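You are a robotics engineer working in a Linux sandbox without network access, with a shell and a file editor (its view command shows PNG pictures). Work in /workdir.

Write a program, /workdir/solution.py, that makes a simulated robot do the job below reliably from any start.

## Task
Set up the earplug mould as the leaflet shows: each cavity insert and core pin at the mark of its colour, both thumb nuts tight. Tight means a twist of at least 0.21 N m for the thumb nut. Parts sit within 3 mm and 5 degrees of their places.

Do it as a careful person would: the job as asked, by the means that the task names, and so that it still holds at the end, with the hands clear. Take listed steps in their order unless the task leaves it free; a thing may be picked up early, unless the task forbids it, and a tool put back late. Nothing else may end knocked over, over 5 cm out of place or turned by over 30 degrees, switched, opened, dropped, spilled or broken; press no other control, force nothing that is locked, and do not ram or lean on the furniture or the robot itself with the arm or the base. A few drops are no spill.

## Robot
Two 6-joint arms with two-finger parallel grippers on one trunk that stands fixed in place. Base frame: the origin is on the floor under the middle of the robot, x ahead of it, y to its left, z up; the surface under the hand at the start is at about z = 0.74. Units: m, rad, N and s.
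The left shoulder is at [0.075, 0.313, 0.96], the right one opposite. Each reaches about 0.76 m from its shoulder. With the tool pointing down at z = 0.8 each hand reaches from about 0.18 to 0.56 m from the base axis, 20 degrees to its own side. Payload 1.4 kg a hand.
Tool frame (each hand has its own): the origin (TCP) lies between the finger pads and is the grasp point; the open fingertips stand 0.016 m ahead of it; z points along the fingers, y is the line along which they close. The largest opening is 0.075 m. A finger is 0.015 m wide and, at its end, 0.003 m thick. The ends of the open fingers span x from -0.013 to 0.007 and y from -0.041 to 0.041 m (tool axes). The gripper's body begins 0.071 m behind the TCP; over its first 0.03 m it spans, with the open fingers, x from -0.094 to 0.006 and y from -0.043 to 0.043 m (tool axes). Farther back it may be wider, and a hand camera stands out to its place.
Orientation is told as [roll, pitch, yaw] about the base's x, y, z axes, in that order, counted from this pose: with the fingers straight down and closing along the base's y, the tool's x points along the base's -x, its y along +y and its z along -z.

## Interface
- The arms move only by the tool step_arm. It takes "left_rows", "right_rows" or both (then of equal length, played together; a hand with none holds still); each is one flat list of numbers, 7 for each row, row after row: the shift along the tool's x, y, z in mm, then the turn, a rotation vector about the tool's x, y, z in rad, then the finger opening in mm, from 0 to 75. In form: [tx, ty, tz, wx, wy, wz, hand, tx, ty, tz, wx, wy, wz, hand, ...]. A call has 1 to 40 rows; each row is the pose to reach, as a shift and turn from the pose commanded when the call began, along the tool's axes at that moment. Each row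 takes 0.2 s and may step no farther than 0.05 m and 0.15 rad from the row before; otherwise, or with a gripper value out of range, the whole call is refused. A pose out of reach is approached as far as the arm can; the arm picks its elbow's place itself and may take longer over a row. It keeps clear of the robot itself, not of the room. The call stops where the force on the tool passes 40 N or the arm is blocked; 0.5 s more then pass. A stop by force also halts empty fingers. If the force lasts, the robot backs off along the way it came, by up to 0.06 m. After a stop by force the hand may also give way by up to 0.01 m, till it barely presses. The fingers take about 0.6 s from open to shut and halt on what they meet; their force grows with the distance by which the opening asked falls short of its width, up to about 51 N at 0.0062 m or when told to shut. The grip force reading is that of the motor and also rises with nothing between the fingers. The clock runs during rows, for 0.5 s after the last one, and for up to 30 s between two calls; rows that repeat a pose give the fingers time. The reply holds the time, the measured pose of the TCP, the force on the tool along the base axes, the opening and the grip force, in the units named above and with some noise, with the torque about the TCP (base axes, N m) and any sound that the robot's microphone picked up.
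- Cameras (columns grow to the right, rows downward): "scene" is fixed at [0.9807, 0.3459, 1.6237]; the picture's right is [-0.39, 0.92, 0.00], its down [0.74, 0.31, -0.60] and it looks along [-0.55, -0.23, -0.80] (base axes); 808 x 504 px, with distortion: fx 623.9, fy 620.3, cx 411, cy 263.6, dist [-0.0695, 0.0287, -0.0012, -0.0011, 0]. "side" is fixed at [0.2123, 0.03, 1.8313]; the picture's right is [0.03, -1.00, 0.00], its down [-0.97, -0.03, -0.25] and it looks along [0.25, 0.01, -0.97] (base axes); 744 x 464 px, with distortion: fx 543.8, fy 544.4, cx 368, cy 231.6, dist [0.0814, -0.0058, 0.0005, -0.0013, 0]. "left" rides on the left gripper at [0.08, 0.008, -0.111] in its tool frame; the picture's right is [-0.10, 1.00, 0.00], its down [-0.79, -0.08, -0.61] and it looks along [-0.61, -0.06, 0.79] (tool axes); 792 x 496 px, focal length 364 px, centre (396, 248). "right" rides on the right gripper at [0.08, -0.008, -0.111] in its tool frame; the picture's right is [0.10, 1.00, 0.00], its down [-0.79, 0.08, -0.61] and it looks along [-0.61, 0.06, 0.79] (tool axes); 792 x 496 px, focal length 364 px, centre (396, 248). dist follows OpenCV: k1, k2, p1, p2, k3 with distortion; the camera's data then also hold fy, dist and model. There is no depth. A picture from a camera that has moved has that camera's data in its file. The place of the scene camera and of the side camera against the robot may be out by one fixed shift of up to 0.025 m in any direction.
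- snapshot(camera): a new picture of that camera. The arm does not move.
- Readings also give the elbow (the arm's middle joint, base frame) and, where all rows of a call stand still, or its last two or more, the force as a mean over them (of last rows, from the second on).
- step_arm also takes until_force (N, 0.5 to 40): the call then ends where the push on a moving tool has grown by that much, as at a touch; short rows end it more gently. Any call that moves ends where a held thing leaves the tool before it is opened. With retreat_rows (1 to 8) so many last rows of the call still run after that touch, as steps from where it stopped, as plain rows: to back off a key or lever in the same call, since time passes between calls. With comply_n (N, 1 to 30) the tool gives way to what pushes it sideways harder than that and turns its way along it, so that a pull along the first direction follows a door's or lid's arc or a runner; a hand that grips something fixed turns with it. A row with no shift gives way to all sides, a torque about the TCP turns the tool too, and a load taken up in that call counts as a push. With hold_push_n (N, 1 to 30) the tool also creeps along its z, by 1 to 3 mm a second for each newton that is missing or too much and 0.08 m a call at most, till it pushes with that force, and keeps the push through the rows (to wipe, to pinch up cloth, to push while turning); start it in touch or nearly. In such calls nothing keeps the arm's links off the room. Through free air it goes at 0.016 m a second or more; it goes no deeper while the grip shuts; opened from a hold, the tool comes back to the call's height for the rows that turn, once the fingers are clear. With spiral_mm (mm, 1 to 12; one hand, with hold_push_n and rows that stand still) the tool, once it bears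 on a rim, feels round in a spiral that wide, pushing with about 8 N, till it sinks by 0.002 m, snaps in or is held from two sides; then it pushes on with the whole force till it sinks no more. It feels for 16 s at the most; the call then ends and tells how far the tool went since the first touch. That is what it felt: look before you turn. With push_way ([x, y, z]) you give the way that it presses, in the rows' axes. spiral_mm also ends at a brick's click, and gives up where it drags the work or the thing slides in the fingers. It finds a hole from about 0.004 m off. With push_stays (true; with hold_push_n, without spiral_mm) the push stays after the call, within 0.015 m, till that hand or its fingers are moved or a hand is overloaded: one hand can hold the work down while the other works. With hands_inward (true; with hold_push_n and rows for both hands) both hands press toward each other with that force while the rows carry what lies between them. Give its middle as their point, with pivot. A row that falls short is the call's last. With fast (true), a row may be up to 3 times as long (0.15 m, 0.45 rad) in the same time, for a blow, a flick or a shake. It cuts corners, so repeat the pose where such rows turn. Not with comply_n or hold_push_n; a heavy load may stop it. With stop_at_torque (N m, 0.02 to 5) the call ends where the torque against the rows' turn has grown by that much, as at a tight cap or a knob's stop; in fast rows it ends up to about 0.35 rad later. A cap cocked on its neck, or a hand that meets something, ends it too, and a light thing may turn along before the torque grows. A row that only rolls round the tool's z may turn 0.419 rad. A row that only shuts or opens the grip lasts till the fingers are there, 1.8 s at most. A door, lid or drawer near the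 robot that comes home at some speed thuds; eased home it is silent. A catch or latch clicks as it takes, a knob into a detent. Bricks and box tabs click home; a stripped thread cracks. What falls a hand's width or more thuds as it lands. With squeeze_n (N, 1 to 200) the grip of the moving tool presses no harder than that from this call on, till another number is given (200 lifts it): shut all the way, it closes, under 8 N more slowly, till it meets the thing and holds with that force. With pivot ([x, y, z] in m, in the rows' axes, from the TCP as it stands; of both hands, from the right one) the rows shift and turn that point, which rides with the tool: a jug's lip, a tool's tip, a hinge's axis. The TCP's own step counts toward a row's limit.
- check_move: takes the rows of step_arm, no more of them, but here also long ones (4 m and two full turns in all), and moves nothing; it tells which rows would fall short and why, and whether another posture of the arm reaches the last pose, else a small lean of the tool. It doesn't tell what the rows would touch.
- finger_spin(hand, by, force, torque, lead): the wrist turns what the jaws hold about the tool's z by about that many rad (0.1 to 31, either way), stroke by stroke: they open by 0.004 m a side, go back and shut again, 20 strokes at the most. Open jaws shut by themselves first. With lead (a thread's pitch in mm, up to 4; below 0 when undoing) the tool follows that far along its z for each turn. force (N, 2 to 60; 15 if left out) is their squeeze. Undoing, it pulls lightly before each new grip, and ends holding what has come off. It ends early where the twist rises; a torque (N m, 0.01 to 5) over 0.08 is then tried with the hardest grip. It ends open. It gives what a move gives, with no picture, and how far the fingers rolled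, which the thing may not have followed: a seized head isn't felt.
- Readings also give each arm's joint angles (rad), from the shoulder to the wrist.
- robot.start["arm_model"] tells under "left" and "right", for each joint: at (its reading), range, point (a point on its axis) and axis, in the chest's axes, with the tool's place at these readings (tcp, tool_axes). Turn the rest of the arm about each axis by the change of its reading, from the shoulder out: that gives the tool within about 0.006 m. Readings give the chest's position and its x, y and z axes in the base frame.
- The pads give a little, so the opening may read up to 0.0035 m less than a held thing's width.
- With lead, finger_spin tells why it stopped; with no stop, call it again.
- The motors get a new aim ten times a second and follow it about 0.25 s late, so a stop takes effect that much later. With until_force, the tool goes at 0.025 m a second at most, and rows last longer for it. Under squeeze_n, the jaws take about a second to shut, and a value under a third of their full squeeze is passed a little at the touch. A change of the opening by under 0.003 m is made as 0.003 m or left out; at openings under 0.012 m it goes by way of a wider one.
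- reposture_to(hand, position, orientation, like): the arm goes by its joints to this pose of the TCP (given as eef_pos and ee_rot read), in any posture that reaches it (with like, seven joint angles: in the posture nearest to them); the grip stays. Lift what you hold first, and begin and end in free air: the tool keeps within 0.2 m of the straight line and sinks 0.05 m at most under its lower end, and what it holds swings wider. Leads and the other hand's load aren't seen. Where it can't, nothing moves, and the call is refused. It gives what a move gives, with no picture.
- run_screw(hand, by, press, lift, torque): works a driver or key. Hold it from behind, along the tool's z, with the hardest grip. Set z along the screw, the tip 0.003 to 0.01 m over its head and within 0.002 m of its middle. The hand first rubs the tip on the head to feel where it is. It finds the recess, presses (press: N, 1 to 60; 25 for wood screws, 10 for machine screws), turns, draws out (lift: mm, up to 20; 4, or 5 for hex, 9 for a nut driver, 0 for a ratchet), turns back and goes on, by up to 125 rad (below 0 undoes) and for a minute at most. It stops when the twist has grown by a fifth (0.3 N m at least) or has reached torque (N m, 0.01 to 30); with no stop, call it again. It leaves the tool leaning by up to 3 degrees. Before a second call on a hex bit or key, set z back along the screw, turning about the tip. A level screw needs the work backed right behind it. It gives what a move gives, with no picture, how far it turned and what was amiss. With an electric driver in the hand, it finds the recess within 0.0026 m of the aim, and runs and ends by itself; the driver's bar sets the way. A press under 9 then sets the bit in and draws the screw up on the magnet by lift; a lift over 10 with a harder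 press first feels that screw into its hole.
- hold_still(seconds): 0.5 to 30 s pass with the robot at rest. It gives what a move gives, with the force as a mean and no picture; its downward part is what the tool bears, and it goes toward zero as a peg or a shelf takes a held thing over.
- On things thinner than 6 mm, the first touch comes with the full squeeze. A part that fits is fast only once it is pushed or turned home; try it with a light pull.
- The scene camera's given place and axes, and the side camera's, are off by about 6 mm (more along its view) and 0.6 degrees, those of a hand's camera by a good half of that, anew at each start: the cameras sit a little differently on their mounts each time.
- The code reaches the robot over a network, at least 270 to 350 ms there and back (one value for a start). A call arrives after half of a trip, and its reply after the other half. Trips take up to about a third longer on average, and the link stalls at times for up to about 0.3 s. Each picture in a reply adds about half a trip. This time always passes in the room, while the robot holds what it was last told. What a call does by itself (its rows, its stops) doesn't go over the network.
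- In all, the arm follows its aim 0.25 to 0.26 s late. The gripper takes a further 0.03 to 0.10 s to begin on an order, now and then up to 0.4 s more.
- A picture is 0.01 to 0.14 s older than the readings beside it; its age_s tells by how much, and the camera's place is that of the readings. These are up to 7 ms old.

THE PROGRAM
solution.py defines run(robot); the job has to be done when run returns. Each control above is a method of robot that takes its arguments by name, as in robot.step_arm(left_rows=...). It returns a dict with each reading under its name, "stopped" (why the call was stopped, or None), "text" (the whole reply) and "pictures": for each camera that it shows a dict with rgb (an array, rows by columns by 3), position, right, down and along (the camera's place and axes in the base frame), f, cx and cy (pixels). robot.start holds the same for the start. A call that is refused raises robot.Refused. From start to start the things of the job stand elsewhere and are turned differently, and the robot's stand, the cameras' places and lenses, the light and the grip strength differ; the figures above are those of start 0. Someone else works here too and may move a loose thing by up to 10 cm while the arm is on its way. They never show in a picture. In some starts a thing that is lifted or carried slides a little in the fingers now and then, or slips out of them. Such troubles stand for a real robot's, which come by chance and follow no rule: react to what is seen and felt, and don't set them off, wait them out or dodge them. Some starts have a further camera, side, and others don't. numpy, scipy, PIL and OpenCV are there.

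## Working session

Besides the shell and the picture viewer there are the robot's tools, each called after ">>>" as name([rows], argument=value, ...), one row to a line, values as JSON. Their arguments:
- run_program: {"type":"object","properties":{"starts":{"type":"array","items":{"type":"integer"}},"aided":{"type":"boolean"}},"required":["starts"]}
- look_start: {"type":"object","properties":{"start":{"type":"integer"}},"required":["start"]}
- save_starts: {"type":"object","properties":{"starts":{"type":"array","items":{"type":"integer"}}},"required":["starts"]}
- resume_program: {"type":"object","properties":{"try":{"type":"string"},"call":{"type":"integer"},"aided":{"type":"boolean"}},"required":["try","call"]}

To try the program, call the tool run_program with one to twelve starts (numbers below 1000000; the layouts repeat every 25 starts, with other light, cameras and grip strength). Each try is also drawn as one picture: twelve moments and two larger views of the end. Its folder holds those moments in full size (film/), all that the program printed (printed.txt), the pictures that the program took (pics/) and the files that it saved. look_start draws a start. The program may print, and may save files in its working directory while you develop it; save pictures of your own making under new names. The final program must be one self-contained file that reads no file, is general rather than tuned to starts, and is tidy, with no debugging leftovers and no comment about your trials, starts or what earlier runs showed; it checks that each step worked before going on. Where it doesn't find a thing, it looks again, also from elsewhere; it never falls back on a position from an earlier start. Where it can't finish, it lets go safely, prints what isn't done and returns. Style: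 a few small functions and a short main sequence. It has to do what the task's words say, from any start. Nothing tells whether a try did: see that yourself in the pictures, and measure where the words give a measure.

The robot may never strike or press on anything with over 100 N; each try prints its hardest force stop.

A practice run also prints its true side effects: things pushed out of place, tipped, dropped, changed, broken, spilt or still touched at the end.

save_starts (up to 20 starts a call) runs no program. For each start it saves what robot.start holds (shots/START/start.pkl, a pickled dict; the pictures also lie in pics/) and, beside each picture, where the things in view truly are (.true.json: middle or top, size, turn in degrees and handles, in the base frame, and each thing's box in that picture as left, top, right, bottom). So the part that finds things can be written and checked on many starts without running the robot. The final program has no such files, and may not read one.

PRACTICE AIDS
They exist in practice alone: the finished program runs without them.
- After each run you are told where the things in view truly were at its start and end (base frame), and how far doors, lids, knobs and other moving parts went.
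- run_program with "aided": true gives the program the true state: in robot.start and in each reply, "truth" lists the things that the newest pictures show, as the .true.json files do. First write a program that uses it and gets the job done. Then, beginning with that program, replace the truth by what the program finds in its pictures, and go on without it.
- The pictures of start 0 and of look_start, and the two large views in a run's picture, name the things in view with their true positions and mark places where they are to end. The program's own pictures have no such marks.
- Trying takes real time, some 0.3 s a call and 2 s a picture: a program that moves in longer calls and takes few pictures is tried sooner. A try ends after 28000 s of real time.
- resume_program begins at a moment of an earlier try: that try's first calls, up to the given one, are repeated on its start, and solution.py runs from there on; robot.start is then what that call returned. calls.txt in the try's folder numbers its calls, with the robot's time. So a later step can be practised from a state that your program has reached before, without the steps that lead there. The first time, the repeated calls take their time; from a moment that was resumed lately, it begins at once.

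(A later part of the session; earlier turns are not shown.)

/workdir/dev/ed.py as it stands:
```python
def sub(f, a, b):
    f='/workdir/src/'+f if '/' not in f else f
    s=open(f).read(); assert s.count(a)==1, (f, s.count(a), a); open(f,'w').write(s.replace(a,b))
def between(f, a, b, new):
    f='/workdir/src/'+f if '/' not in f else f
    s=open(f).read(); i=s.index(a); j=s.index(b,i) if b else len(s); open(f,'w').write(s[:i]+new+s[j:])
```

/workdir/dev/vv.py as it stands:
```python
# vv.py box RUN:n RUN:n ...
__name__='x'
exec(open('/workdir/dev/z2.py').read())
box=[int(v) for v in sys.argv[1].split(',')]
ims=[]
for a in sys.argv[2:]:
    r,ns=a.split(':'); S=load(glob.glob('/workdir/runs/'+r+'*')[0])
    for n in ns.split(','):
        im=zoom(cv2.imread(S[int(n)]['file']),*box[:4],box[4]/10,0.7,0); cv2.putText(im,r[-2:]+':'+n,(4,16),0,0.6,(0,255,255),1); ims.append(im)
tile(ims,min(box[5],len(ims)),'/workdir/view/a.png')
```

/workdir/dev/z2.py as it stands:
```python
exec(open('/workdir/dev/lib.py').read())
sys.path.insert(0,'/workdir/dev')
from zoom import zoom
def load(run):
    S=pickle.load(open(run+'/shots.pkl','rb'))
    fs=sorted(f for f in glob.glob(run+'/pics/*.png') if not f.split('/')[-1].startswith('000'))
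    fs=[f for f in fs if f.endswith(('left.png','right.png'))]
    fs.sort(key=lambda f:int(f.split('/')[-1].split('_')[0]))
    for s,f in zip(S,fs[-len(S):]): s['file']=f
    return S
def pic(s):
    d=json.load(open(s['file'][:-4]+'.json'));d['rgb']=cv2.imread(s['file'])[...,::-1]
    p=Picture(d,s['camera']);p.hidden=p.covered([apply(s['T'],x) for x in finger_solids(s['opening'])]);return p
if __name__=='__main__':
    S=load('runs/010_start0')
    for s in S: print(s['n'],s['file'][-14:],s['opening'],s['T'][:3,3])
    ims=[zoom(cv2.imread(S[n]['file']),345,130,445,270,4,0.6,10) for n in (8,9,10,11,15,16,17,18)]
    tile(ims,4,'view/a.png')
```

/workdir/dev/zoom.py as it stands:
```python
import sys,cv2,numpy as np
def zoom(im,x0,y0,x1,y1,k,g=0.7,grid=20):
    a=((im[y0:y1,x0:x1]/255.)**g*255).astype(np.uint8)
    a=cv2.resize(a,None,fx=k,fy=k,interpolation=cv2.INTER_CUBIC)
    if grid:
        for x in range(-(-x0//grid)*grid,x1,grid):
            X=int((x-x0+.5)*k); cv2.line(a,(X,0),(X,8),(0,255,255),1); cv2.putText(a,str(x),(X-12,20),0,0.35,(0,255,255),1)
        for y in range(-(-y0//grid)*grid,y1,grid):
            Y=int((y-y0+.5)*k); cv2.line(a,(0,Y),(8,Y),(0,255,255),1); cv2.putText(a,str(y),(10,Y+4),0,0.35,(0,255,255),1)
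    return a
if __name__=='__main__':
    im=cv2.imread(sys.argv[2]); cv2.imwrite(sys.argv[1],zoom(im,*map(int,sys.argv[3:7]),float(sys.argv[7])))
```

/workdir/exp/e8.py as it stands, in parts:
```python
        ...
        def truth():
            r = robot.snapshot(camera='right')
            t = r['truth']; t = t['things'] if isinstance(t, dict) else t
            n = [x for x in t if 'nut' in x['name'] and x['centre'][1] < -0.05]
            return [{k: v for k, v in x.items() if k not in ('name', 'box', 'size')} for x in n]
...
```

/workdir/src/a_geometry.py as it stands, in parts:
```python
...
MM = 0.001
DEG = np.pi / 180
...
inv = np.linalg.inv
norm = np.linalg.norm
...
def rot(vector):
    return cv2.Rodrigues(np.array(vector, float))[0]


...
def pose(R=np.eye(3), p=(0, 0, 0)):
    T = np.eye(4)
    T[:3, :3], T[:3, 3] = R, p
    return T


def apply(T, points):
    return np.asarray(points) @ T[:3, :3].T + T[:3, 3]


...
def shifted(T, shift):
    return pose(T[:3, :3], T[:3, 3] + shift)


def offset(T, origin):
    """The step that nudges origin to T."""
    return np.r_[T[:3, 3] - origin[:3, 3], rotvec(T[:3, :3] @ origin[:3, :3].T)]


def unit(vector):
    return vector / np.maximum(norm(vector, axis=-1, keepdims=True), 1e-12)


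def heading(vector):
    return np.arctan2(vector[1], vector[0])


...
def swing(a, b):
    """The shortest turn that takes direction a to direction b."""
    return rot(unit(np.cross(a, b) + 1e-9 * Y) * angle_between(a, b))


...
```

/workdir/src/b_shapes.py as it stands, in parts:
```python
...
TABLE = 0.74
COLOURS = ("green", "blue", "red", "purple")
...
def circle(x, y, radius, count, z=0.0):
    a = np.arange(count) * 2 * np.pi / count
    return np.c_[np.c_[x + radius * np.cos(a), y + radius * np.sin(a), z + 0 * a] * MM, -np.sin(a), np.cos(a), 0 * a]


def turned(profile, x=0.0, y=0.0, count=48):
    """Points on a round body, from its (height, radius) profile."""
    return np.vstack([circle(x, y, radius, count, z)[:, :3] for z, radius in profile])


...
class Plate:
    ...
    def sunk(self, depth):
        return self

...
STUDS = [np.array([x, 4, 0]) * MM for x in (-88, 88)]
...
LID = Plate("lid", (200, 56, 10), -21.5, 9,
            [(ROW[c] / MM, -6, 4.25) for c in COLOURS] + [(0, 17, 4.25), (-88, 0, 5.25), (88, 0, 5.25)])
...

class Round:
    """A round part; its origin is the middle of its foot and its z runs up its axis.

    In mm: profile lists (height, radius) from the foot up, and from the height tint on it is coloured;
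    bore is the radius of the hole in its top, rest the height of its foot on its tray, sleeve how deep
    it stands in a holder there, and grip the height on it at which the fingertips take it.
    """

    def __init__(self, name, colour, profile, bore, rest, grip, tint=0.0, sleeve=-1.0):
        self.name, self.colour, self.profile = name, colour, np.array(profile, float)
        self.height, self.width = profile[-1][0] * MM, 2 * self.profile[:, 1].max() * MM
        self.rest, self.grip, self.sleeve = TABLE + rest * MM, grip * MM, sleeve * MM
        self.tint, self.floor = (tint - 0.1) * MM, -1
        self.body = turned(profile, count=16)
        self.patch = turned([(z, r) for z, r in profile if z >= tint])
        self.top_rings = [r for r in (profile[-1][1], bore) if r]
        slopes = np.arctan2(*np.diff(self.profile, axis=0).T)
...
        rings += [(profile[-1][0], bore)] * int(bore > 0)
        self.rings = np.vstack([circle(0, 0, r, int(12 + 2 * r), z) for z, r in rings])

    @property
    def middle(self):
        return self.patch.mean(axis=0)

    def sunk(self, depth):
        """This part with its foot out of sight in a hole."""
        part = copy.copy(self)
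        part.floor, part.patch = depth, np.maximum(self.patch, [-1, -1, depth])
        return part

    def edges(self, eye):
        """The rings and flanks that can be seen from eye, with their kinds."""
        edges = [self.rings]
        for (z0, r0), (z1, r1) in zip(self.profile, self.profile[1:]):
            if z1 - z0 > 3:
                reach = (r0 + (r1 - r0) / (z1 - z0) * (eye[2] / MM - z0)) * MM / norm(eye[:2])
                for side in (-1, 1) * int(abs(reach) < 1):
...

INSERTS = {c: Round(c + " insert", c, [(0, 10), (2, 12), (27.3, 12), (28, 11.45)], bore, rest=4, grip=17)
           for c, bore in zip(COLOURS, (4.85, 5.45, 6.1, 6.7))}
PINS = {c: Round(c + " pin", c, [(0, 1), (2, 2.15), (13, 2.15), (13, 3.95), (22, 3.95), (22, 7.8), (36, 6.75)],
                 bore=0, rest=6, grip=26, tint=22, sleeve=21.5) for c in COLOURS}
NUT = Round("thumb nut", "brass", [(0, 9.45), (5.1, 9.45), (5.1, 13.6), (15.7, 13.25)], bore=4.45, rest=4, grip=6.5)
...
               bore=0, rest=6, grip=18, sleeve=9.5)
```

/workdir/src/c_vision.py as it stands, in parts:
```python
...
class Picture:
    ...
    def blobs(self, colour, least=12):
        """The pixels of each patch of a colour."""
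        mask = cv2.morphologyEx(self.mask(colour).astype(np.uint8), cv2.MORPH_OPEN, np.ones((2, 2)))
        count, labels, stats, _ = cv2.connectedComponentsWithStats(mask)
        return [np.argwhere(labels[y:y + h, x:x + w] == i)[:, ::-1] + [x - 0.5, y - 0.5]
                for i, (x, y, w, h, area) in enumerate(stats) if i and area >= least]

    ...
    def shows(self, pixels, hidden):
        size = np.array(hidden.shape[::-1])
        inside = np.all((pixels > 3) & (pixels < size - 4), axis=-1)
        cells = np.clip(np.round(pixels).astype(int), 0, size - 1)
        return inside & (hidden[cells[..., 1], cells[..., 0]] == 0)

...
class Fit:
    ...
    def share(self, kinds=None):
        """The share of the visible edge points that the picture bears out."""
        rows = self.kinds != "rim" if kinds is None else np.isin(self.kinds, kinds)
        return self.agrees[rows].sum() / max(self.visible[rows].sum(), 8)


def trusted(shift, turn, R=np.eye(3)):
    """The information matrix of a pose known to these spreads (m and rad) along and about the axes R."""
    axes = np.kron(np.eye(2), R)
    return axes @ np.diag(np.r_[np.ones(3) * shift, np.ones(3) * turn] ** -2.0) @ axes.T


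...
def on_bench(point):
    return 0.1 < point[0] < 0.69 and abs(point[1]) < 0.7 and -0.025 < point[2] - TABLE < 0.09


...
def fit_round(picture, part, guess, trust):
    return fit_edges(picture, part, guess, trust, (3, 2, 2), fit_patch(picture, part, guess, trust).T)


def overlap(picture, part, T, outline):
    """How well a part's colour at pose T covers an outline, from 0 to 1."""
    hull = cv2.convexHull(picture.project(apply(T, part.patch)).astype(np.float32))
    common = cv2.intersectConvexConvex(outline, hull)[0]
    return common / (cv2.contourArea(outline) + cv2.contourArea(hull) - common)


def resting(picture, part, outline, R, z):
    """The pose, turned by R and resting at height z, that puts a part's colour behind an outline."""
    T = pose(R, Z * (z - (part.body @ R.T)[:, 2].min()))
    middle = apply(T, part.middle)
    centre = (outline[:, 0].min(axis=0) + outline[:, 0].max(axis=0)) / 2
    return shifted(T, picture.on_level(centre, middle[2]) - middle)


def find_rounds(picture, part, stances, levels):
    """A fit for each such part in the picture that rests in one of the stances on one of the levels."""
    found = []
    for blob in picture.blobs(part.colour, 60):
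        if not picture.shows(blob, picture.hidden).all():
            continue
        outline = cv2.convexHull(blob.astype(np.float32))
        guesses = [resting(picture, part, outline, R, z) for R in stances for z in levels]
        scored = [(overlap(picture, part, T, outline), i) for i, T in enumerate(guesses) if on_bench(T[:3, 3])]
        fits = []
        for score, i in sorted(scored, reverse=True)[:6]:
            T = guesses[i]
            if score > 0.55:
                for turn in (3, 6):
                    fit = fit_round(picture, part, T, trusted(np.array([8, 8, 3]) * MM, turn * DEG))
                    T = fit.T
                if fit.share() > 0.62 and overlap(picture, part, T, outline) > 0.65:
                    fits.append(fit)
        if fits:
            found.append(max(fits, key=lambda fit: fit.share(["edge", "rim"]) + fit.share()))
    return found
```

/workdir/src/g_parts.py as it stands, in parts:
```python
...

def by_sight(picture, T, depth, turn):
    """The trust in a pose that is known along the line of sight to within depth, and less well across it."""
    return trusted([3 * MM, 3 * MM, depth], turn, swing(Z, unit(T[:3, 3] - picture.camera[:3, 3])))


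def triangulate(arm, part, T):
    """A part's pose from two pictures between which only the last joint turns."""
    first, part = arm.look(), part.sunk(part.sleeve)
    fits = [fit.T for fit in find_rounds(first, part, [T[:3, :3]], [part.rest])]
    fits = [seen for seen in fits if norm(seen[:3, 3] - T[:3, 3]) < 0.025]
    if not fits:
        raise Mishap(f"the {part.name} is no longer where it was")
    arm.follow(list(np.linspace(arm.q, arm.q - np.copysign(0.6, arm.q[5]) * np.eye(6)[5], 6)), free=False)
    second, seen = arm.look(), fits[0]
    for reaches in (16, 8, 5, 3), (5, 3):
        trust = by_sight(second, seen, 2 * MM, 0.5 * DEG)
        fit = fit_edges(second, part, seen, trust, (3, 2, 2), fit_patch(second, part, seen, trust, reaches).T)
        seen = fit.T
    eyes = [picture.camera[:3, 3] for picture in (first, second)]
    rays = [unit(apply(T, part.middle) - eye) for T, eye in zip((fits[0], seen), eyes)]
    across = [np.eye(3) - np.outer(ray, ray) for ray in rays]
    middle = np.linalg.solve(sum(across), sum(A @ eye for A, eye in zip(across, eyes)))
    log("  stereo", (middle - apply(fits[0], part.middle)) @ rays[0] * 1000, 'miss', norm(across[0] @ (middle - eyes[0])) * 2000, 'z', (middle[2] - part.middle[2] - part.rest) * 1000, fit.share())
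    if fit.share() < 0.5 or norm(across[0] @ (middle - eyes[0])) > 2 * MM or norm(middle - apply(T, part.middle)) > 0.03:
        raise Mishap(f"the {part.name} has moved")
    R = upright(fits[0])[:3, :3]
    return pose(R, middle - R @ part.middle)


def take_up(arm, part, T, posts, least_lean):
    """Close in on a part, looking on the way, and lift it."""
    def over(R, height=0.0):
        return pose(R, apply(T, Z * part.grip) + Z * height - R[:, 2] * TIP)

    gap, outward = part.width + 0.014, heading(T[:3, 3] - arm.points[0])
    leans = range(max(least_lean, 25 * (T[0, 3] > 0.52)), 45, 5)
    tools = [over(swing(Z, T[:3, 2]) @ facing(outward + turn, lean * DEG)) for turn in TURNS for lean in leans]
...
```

View /workdir/view/a.png

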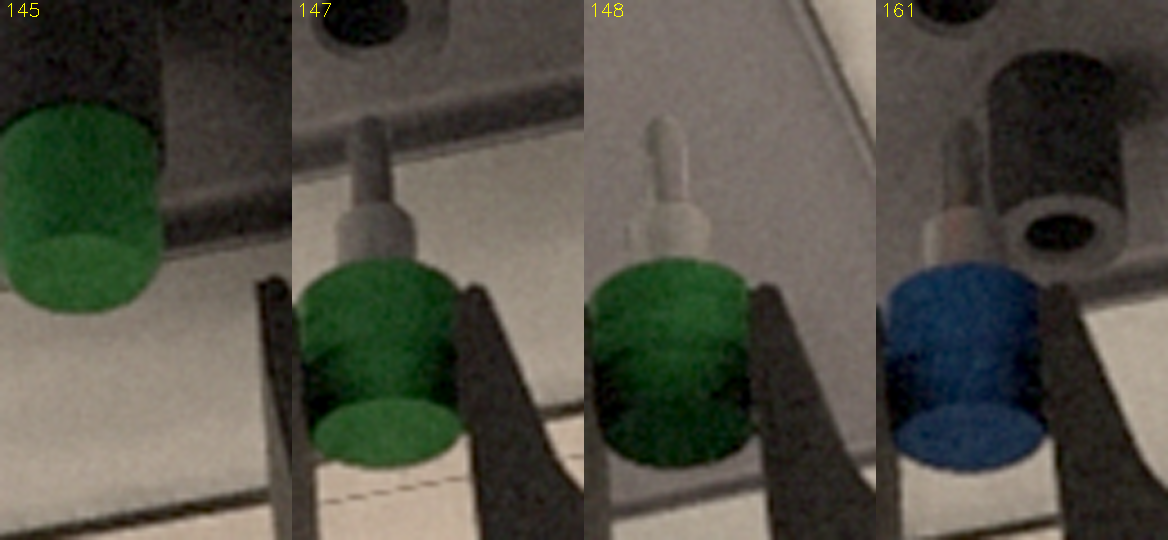

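```bash
cd /workdir && python3 - <<'E'
exec(open('dev/ed.py').read())
sub('b_shapes.py','[(0, 1), (2, 2.15), (13, 2.15), (13, 3.95), (22, 3.95), (22, 7.8), (36, 6.75)],\n                 bore=0, rest=6, grip=26, tint=22, sleeve=21.5)','[(0, 1), (2.2, 2.15), (13, 2.15), (13, 3.95), (22, 3.95), (22, 8), (34, 8), (36, 6.8)],\n                 bore=0, rest=6, grip=26, tint=22, sleeve=21.5)')
E
cat > dev/q8.py <<'E'
__name__='x'
exec(open('/workdir/dev/z2.py').read())
from collections import defaultdict
named = {p.name: p for p in [*INSERTS.values(), *PINS.values(), NUT, NOZZLE, LID]}
def free(p,part,T,depth=9,n=2):
    for k in range(n):
        f=fit_round(p,part,T,by_sight(p,T,depth*MM,.5*DEG)); T=f.T
    return f
R=defaultdict(list)
for run in sorted(glob.glob('/workdir/runs/04[2-9]_*')+glob.glob('/workdir/runs/039*')):
    S=load(run)
    for n,s in enumerate(S[:-3]):
        if s['held'] and s['held']!='lid' and not S[n-1]['held']:
            part=named[s['held']]; g=s['grasp']; T=S[n-1]['T']@g
            if T[2,2]<.99: 
                if part is NUT: continue
                T=pose(p=apply(T,part.middle)-part.middle); g=inv(S[n-1]['T'])@T
            f=free(pic(s),part,s['T']@g); g=inv(s['T'])@f.T; truth=S[n-1]['T']@g
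            row=[f.share()]
            P=[pic(S[m]) for m in (n-4,n-2,n-1)]
            for err in (-10,0,8):
                T=shifted(truth,unit(truth[:3,3]-P[0].camera[:3,3])*err*MM)
                for p,dp in zip(P,(9,4,2)):
                    f=free(p,part.sunk(part.sleeve),T,dp); T=f.T
                    row.append(offset(T,truth)[:3]@unit(T[:3,3]-p.camera[:3,3])*1000)
            row.append(offset(S[n-1]['T']@s['grasp'],truth)[:3]@unit(T[:3,3]-p.camera[:3,3])*1000)
            R[part.name.split()[-1]].append(row)
for k,v in R.items():
    v=np.array(v); print(k,len(v)); print(' mean',v.mean(0).round(1)); print(' std ',v.std(0).round(1)); print(' max ',np.abs(v).max(0).round(1),v[:,0].min())
E
python3 dev/q8.py
```

```text
insert 28
 mean [ 0.9 -0.5  0.   0.4 -0.5  0.   0.4 -0.5  0.1  0.4  0.1]
 std  [0.  0.7 0.8 1.1 0.7 0.8 1.  0.7 0.9 1.2 0.7]
 max  [1.  2.4 2.  3.8 2.4 2.  3.9 2.4 3.2 4.  1.6] 0.7733333333333333
nut 12
 mean [ 1.   0.1 -0.6 -0.4  0.  -0.6 -0.4  0.1 -0.7 -0.4  0.1]
 std  [0.  0.8 0.7 0.6 0.9 0.7 0.6 0.8 0.8 0.6 0.9]
 max  [1.  1.6 2.  1.3 1.6 2.  1.2 1.6 2.1 1.2 1.5] 0.8852459016393442
pin 20
 mean [ 1.  -2.7 -0.7 -0.6 -2.6 -0.7 -0.6 -2.5 -0.7 -0.5  0.3]
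 std  [0.  3.  1.  0.8 2.9 1.  0.8 2.9 1.  0.8 1.7]
 max  [1.  7.9 3.9 2.2 7.8 3.6 2.2 7.8 3.6 2.2 3.4] 0.8928571428571429
nozzle 5
 mean [1.  0.2 0.5 0.2 0.2 0.5 0.1 0.2 0.5 0.2 0. ]
 std  [0.  0.5 0.3 0.5 0.5 0.3 0.5 0.5 0.3 0.5 0.6]
 max  [1.  0.7 0.9 0.8 0.8 0.9 0.8 0.8 0.9 0.8 1. ] 0.9361702127659575
```

```bash
cd /workdir && python3 - <<'E'
__name__='x'
exec(open('/workdir/dev/z2.py').read())
for run,n in (('042_start33',110),):
    S=load('runs/'+run); s=S[n]; print(s['T'][:3,3]*1000,s['call'],heading(-s['T'][:3,0])/DEG, apply(s['mould'][0],STUDS[0]*X)*1000)
    L=open('runs/'+run+'/calls.txt').read().split('\n')
    for l in L:
        if l[:6].strip().split(' ')[0].strip(':.').isdigit() and s['call']<=int(l.split()[0].strip(':.'))<=s['call']+8: print(l[:260])
E
grep -n "STOP" runs/037_start3/log.txt | cut -c1-220; grep -B8 "left the tool" runs/037_start3/log.txt | head -12 | cut -c1-120;  python3 dev/vv.py 280,120,520,300 042_start33:85,109,110 037_start3:0
```

```text
[306.02   -6.461 819.104] 399 141.73701694016995 [306.489  -5.972 794.444]
399 854.8 s snapshot
400 856.7 s step_arm
401 858.3 s step_arm
402 860.8 s step_arm
403 867.7 s step_arm
404 869.2 s step_arm
405 870.6 s step_arm
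406 872.2 s step_arm
407 873.9 s step_arm
23:[15] STOP stopped in row 2 (right hand): the arm was blocked; the commanded pose is now the measured one 0.0209 [ 0.32 -0.03  0.79] []
33:[17] STOP stopped in row 2 (right hand): the arm was blocked; the commanded pose is now the measured one 0.0205 [ 0.29 -0.17  0.79] []
361:[125] STOP stopped in row 1 (right hand): the held thing left the tool; the commanded pose is now the measured one 0.0 [ 0.3  -0.18  0.82] []
[125]    twist 0.17
[125]    twist 0.12
[125]    twist 0.14
[125]    tighten 24.2 0.39
[125]    tighten 25.1 0.37
[125]    tighten 25.2 0.37
[125]    tighten 25.0 0.34
[125]    tighten 22.1 0.36
[125] STOP stopped in row 1 (right hand): the held thing left the tool; the commanded pose is now the measured one 0.0 [
[125] TROUBLE the right arm stopped in row 1 (right hand): the held thing left the tool; the commanded pose is now the mTraceback (most recent call last):
  File "/workdir/dev/vv.py", line 9, in <module>
    im=zoom(cv2.imread(S[int(n)]['file']),*box[:4],box[4]/10,0.7,0); cv2.putText(im,r[-2:]+':'+n,(4,16),0,0.6,(0,255,255),1); ims.append(im)
                                                   ~~~^^^
IndexError: list index out of range
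```

View /workdir/runs/042_start33/film.png

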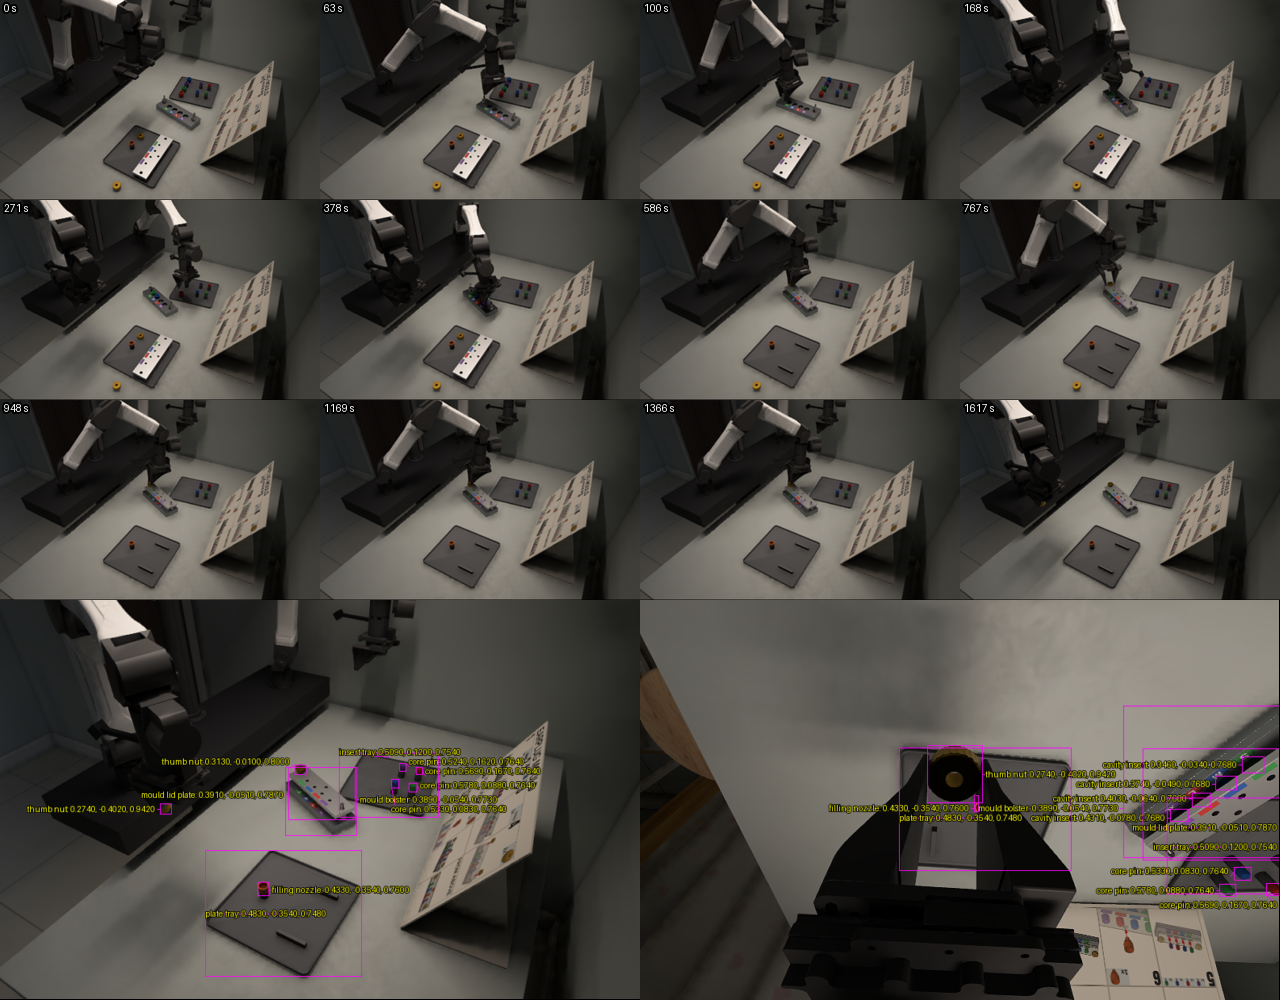

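```bash
cd /workdir && cp -r src dev/src_042 && grep -c "lost track" runs/042*/log.txt runs/039*/log.txt; python3 - <<'E'
exec(open('dev/ed.py').read())
# ---- shapes
between('b_shapes.py','class Round:','    @property','''class Round:
    """A round part; its origin is the middle of its foot and its z runs up its axis.

    In mm: profile lists (height, radius) from the foot up, and from the height tint on it is coloured;
    bore is the radius of the hole in its top, and pinch the height at which the fingers take it.
    A part that cannot stand by itself comes in a holder that is sleeve deep.
    """

    def __init__(self, name, colour, profile, pinch, bore=0.0, tint=0.0, sleeve=0.0):
        self.name, self.colour, self.profile = name, colour, np.array(profile, float)
        self.height, self.width = profile[-1][0] * MM, 2 * self.profile[:, 1].max() * MM
        self.pinch, self.sleeve, self.tint, self.floor = Z * pinch * MM, sleeve * MM, (tint - 0.1) * MM, -1
        self.body = turned(profile, count=16)
        self.patch = turned([(z, r) for z, r in profile if z >= tint])
        self.top_rings = [r for r in (profile[-1][1], bore) if r]
        slopes = np.arctan2(*np.diff(self.profile, axis=0).T)
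        rings = [*self.profile[np.r_[True, np.abs(np.diff(slopes)) > 0.7, True]]]
        rings += [(profile[-1][0], bore)] * int(bore > 0)
        self.rings = np.vstack([circle(0, 0, r, int(12 + 2 * r), z) for z, r in rings])

''')
sub('b_shapes.py','''        return part

    def edges(self, eye):
        """The rings''','''        return part

    def loose(self, T):
        """This part as it shows when it waits at pose T."""
        return self.sunk(self.sleeve) if self.sleeve and T[2, 2] > 0.9 else self

    def edges(self, eye):
        """The rings''')
between('b_shapes.py','INSERTS = ',None,'''INSERTS = {c: Round(c + " insert", c, [(0, 10), (2, 12), (27.3, 12), (28, 11.45)], pinch=21, bore=bore)
           for c, bore in zip(COLOURS, (4.85, 5.45, 6.1, 6.7))}
PIN = [(0, 1), (2.2, 2.15), (13, 2.15), (13, 3.95), (22, 3.95), (22, 8), (34, 8), (36, 6.8)]
PINS = {c: Round(c + " pin", c, PIN, pinch=29.5, tint=22, sleeve=21.5) for c in COLOURS}
NUT = Round("thumb nut", "brass", [(0, 9.45), (5.1, 9.45), (5.1, 13.6), (15.7, 13.25)], pinch=11.5, bore=4.45)
NOZZLE = Round("nozzle", "orange", [(0, 2.85), (1.6, 3.8), (8.8, 3.8), (8.8, 6.8), (16.8, 9.9), (29, 10)],
               pinch=22, sleeve=9.5)
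# The ways in which a round part may rest: upright, upside down, leaning or lying.
STANCES = [np.eye(3), rot(np.pi * Y)] + [rot(yaw * DEG * Z) @ rot(tilt * DEG * Y)
                                         for tilt in (17, 52, 72, 90) for yaw in range(0, 360, 30)]
''')
between('c_vision.py','def find_rounds',None,'''def by_sight(picture, T, depth, turn):
    """The trust in a pose that is known along the line of sight to within depth, and less well across it."""
    return trusted([3 * MM, 3 * MM, depth], turn, swing(Z, unit(T[:3, 3] - picture.camera[:3, 3])))


def fit_resting(picture, part, outline, T):
    """A round part's pose from a rough guess, and how well the picture bears it out, from 0 to 1."""
    shown, turn = part.loose(T), 0.3 * DEG if abs(T[2, 2]) > 0.99 else 7 * DEG
    for _ in range(2):
        fit = fit_round(picture, shown, T, trusted(np.array([8, 8, 3]) * MM, turn))
        T = fit.T
    sound = fit.share() > 0.62 and overlap(picture, shown, T, outline) > 0.65
    return T, sound * (fit.share() + fit.share(["edge", "rim"])) / 2


def find_rounds(picture, part, likely, levels):
    """The pose of each such part in the picture that rests on one of the levels; likely is its expected stance."""
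    found = []
    for blob in picture.blobs(part.colour, 60):
        if not picture.shows(blob, picture.hidden).all():
            continue
        outline = cv2.convexHull(blob.astype(np.float32))
        fits = []
        for stances, count, credit in ([likely], 2, 0.1), (STANCES, 10, 0.0):
            guesses = [resting(picture, part.loose(R), outline, R, z) for R in stances for z in levels]
            guesses = [(overlap(picture, part.loose(T), T, outline), T) for T in guesses if on_bench(T[:3, 3])]
            for cover, guess in sorted(guesses, key=lambda guess: -guess[0])[:count]:
                if cover > 0.55 and all(score < 1 for _, score in fits):
                    T, score = fit_resting(picture, part, outline, guess)
                    fits.append((T, score + credit))
        T, score = max(fits, key=lambda fit: fit[1], default=(None, 0))
        log("   blob", len(blob), round(score, 2), T is not None and np.r_[T[:3, 3] * 1000, T[:3, 2]])
        if score > 0.72:
            found.append(T)
    return found
''')
E
cat > dev/q9.py <<'E'
__name__='x'
exec(open('/workdir/dev/z2.py').read())
import re
parts=[*INSERTS.values(), *PINS.values(), NUT, NOZZLE]
BL=[]
def log(*a): BL.append(a)
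t0=time.time()
for run in sys.argv[1:]:
    S=load('/workdir/runs/'+run); L=open('/workdir/runs/'+run+'/log.txt').read()
    for m in re.finditer(r'\[(\d+)\]   take ([a-z ]+) \[([^\]]*)\]',L):
        n=int(m[1]); part=[p for p in parts if p.name==m[2]][0]; at=np.array(m[3].split(),float)
        row=[]
        for k in (n,n+1):
            BL.clear(); s=S[k]; F=find_rounds(pic(s),part,np.eye(3),[TABLE+.004,s['mould'][0][2,3]])
            row.append(' | '.join('%s%.2f t%.0f z%.0f'%('*' if norm(b[3][:2]-at[:2])<20 else 'x%.0f,%.0f '%tuple(b[3][:2]),b[2],np.arccos(min(1,b[3][5]))/DEG,b[3][2]) for b in BL if b[2]>.5))
        print(run[-2:],n,'%-13s'%m[2],row[0],'  >> ',row[1])
print(time.time()-t0)
E
(python3 dev/q9.py 042_start27 042_start28 > /tmp/f1 & python3 dev/q9.py 042_start31 042_start32 >/tmp/f2; wait); cat /tmp/f1 /tmp/f2
```

```text
runs/042_start26/log.txt:0
runs/042_start27/log.txt:0
runs/042_start28/log.txt:0
runs/042_start31/log.txt:0
runs/042_start32/log.txt:0
runs/042_start33/log.txt:0
runs/039_start30/log.txt:0
27 29 green insert  *1.05 t0 z745   >>  *1.03 t0 z744
27 42 blue insert   *1.08 t0 z743   >>  *0.99 t0 z744
27 55 red insert    *1.10 t0 z742   >>  *0.93 t0 z743
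27 68 purple insert *1.04 t0 z743   >>  *1.02 t0 z743
27 91 thumb nut     x481,-354 0.91 t18 z742 | *1.06 t0 z737   >>  *1.01 t0 z743
27 115 thumb nut     *0.91 t19 z743   >>  *0.88 t17 z742
27 142 green pin     *0.97 t0 z744   >>  *0.96 t0 z745
27 156 blue pin      *1.00 t0 z744   >>  *0.94 t0 z744
27 174 red pin       *0.94 t7 z746   >>  *0.95 t0 z744
27 188 purple pin    *1.02 t0 z746   >>  *0.86 t3 z750
27 201 nozzle        *0.89 t0 z737   >>  *0.97 t0 z744
28 19 green insert  *1.07 t0 z742   >>  *0.99 t0 z743
28 32 blue insert   *1.06 t0 z744   >>  *1.01 t1 z743
28 45 red insert    *1.09 t0 z742   >>  *0.96 t0 z742
28 58 purple insert *1.07 t0 z741   >>  *0.93 t0 z743
28 80 thumb nut     *1.10 t0 z738   >>  *1.04 t0 z743
28 107 thumb nut     *1.05 t0 z733   >>  *1.04 t0 z737
28 133 green pin     *1.04 t0 z743   >>  *0.96 t0 z741
28 151 blue pin      *0.90 t0 z746   >>  *1.02 t0 z742
28 165 red pin       *1.02 t0 z742 | x698,94 0.69 t85 z744   >>  *0.96 t0 z740
28 179 purple pin    *0.98 t0 z749   >>  *0.88 t4 z747
28 192 nozzle        *0.94 t10 z742   >>  *1.06 t0 z743
7.8643083572387695
31 21 green insert  *1.08 t0 z744   >>  x495,242 0.98 t2 z746
31 23 green insert  *1.08 t0 z745   >>  *0.95 t0 z743
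31 36 blue insert   *1.07 t0 z746   >>  *0.99 t0 z745
31 49 red insert    *1.07 t0 z745   >>  *0.98 t0 z743
31 62 purple insert *1.05 t0 z744   >>  *1.01 t0 z744
31 84 thumb nut     x465,-323 1.07 t0 z743 | *1.05 t0 z738   >>  x465,-321 0.97 t0 z743 | *0.94 t0 z742
31 110 thumb nut     *1.04 t0 z744 | x443,-47 1.06 t0 z788   >>  *1.02 t0 z742
31 134 green pin     *1.00 t0 z746   >>  *1.00 t0 z742
31 148 blue pin      *1.02 t0 z746   >>  *1.04 t0 z743
31 162 red pin       *1.04 t0 z746   >>  *1.00 t0 z743
31 176 purple pin    *0.87 t0 z749   >>  *0.94 t1 z745
31 189 nozzle        *0.90 t11 z742   >>  *1.04 t0 z743
32 19 green insert  *1.06 t0 z745   >>  *0.98 t0 z743
32 32 blue insert   *1.09 t0 z743   >>  *1.03 t0 z743
32 45 red insert    *1.09 t0 z742 | x619,267 0.78 t47 z750   >>  *0.95 t0 z743
32 58 purple insert *1.06 t0 z745   >>  *0.96 t0 z744
32 80 thumb nut     x448,-413 0.97 t0 z748 | *1.07 t0 z739   >>  
32 82 thumb nut     *1.01 t0 z748 | x539,-223 1.09 t0 z741   >>  *1.02 t0 z736 | x538,-219 0.97 t1 z736
32 107 thumb nut     *1.05 t0 z741   >>  *0.98 t0 z741
32 135 green pin     *0.92 t5 z746   >>  *0.98 t0 z743
32 150 blue pin      *0.94 t5 z749   >>  *0.85 t0 z748
32 164 red pin       *0.91 t0 z743 | x683,-29 0.73 t7 z742   >>  *1.00 t0 z743
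32 178 purple pin    *1.04 t0 z746   >>  *0.83 t0 z745
32 191 nozzle        *0.94 t12 z742   >>  *1.00 t0 z745
8.136556148529053
```

```bash
cd /workdir && ls src dev exp && wc -l src/*.py
```

```text
dev:
Ts.pkl
__pycache__
an1.py
an2.py
base.py
build.sh
cal.pkl
cal0.py
cal1.py
cal2.py
col.py
devtools.py
ed.py
edge.py
fing0.py
fing1.py
fing2.py
fit0.py
fitp.py
fitp2.py
fr.py
full.py
geo1.py
geo2.py
kin.py
lib.py
m1.py
m2.py
m3.py
mont.py
mv.py
prof.py
prof2.py
q1.py
q2.py
q3.py
q4.py
q5.py
q6.py
q7.py
q8.py
q9.py
reach.py
rng.py
sheet.py
sm.py
sol_037.py
sol_039.py
src_042
t1.py
towsim.py
v.py
vt.py
vv.py
z1.py
z2.py
z3.py
z4.py
zoom.py

exp:
e1.py
e10.py
e11.py
e12.py
e13.py
e14.py
e15.py
e2.py
e3.py
e4.py
e5.py
e6.py
e7.py
e8.py
e9.py
full.py

src:
a_geometry.py
b_shapes.py
c_vision.py
d_arm.py
e_mould.py
f_tow.py
g_parts.py
h_lid.py
i_nuts.py
z_main.py
   80 src/a_geometry.py
  150 src/b_shapes.py
  281 src/c_vision.py
  305 src/d_arm.py
  111 src/e_mould.py
  103 src/f_tow.py
  274 src/g_parts.py
   77 src/h_lid.py
   95 src/i_nuts.py
   41 src/z_main.py
 1517 total
```

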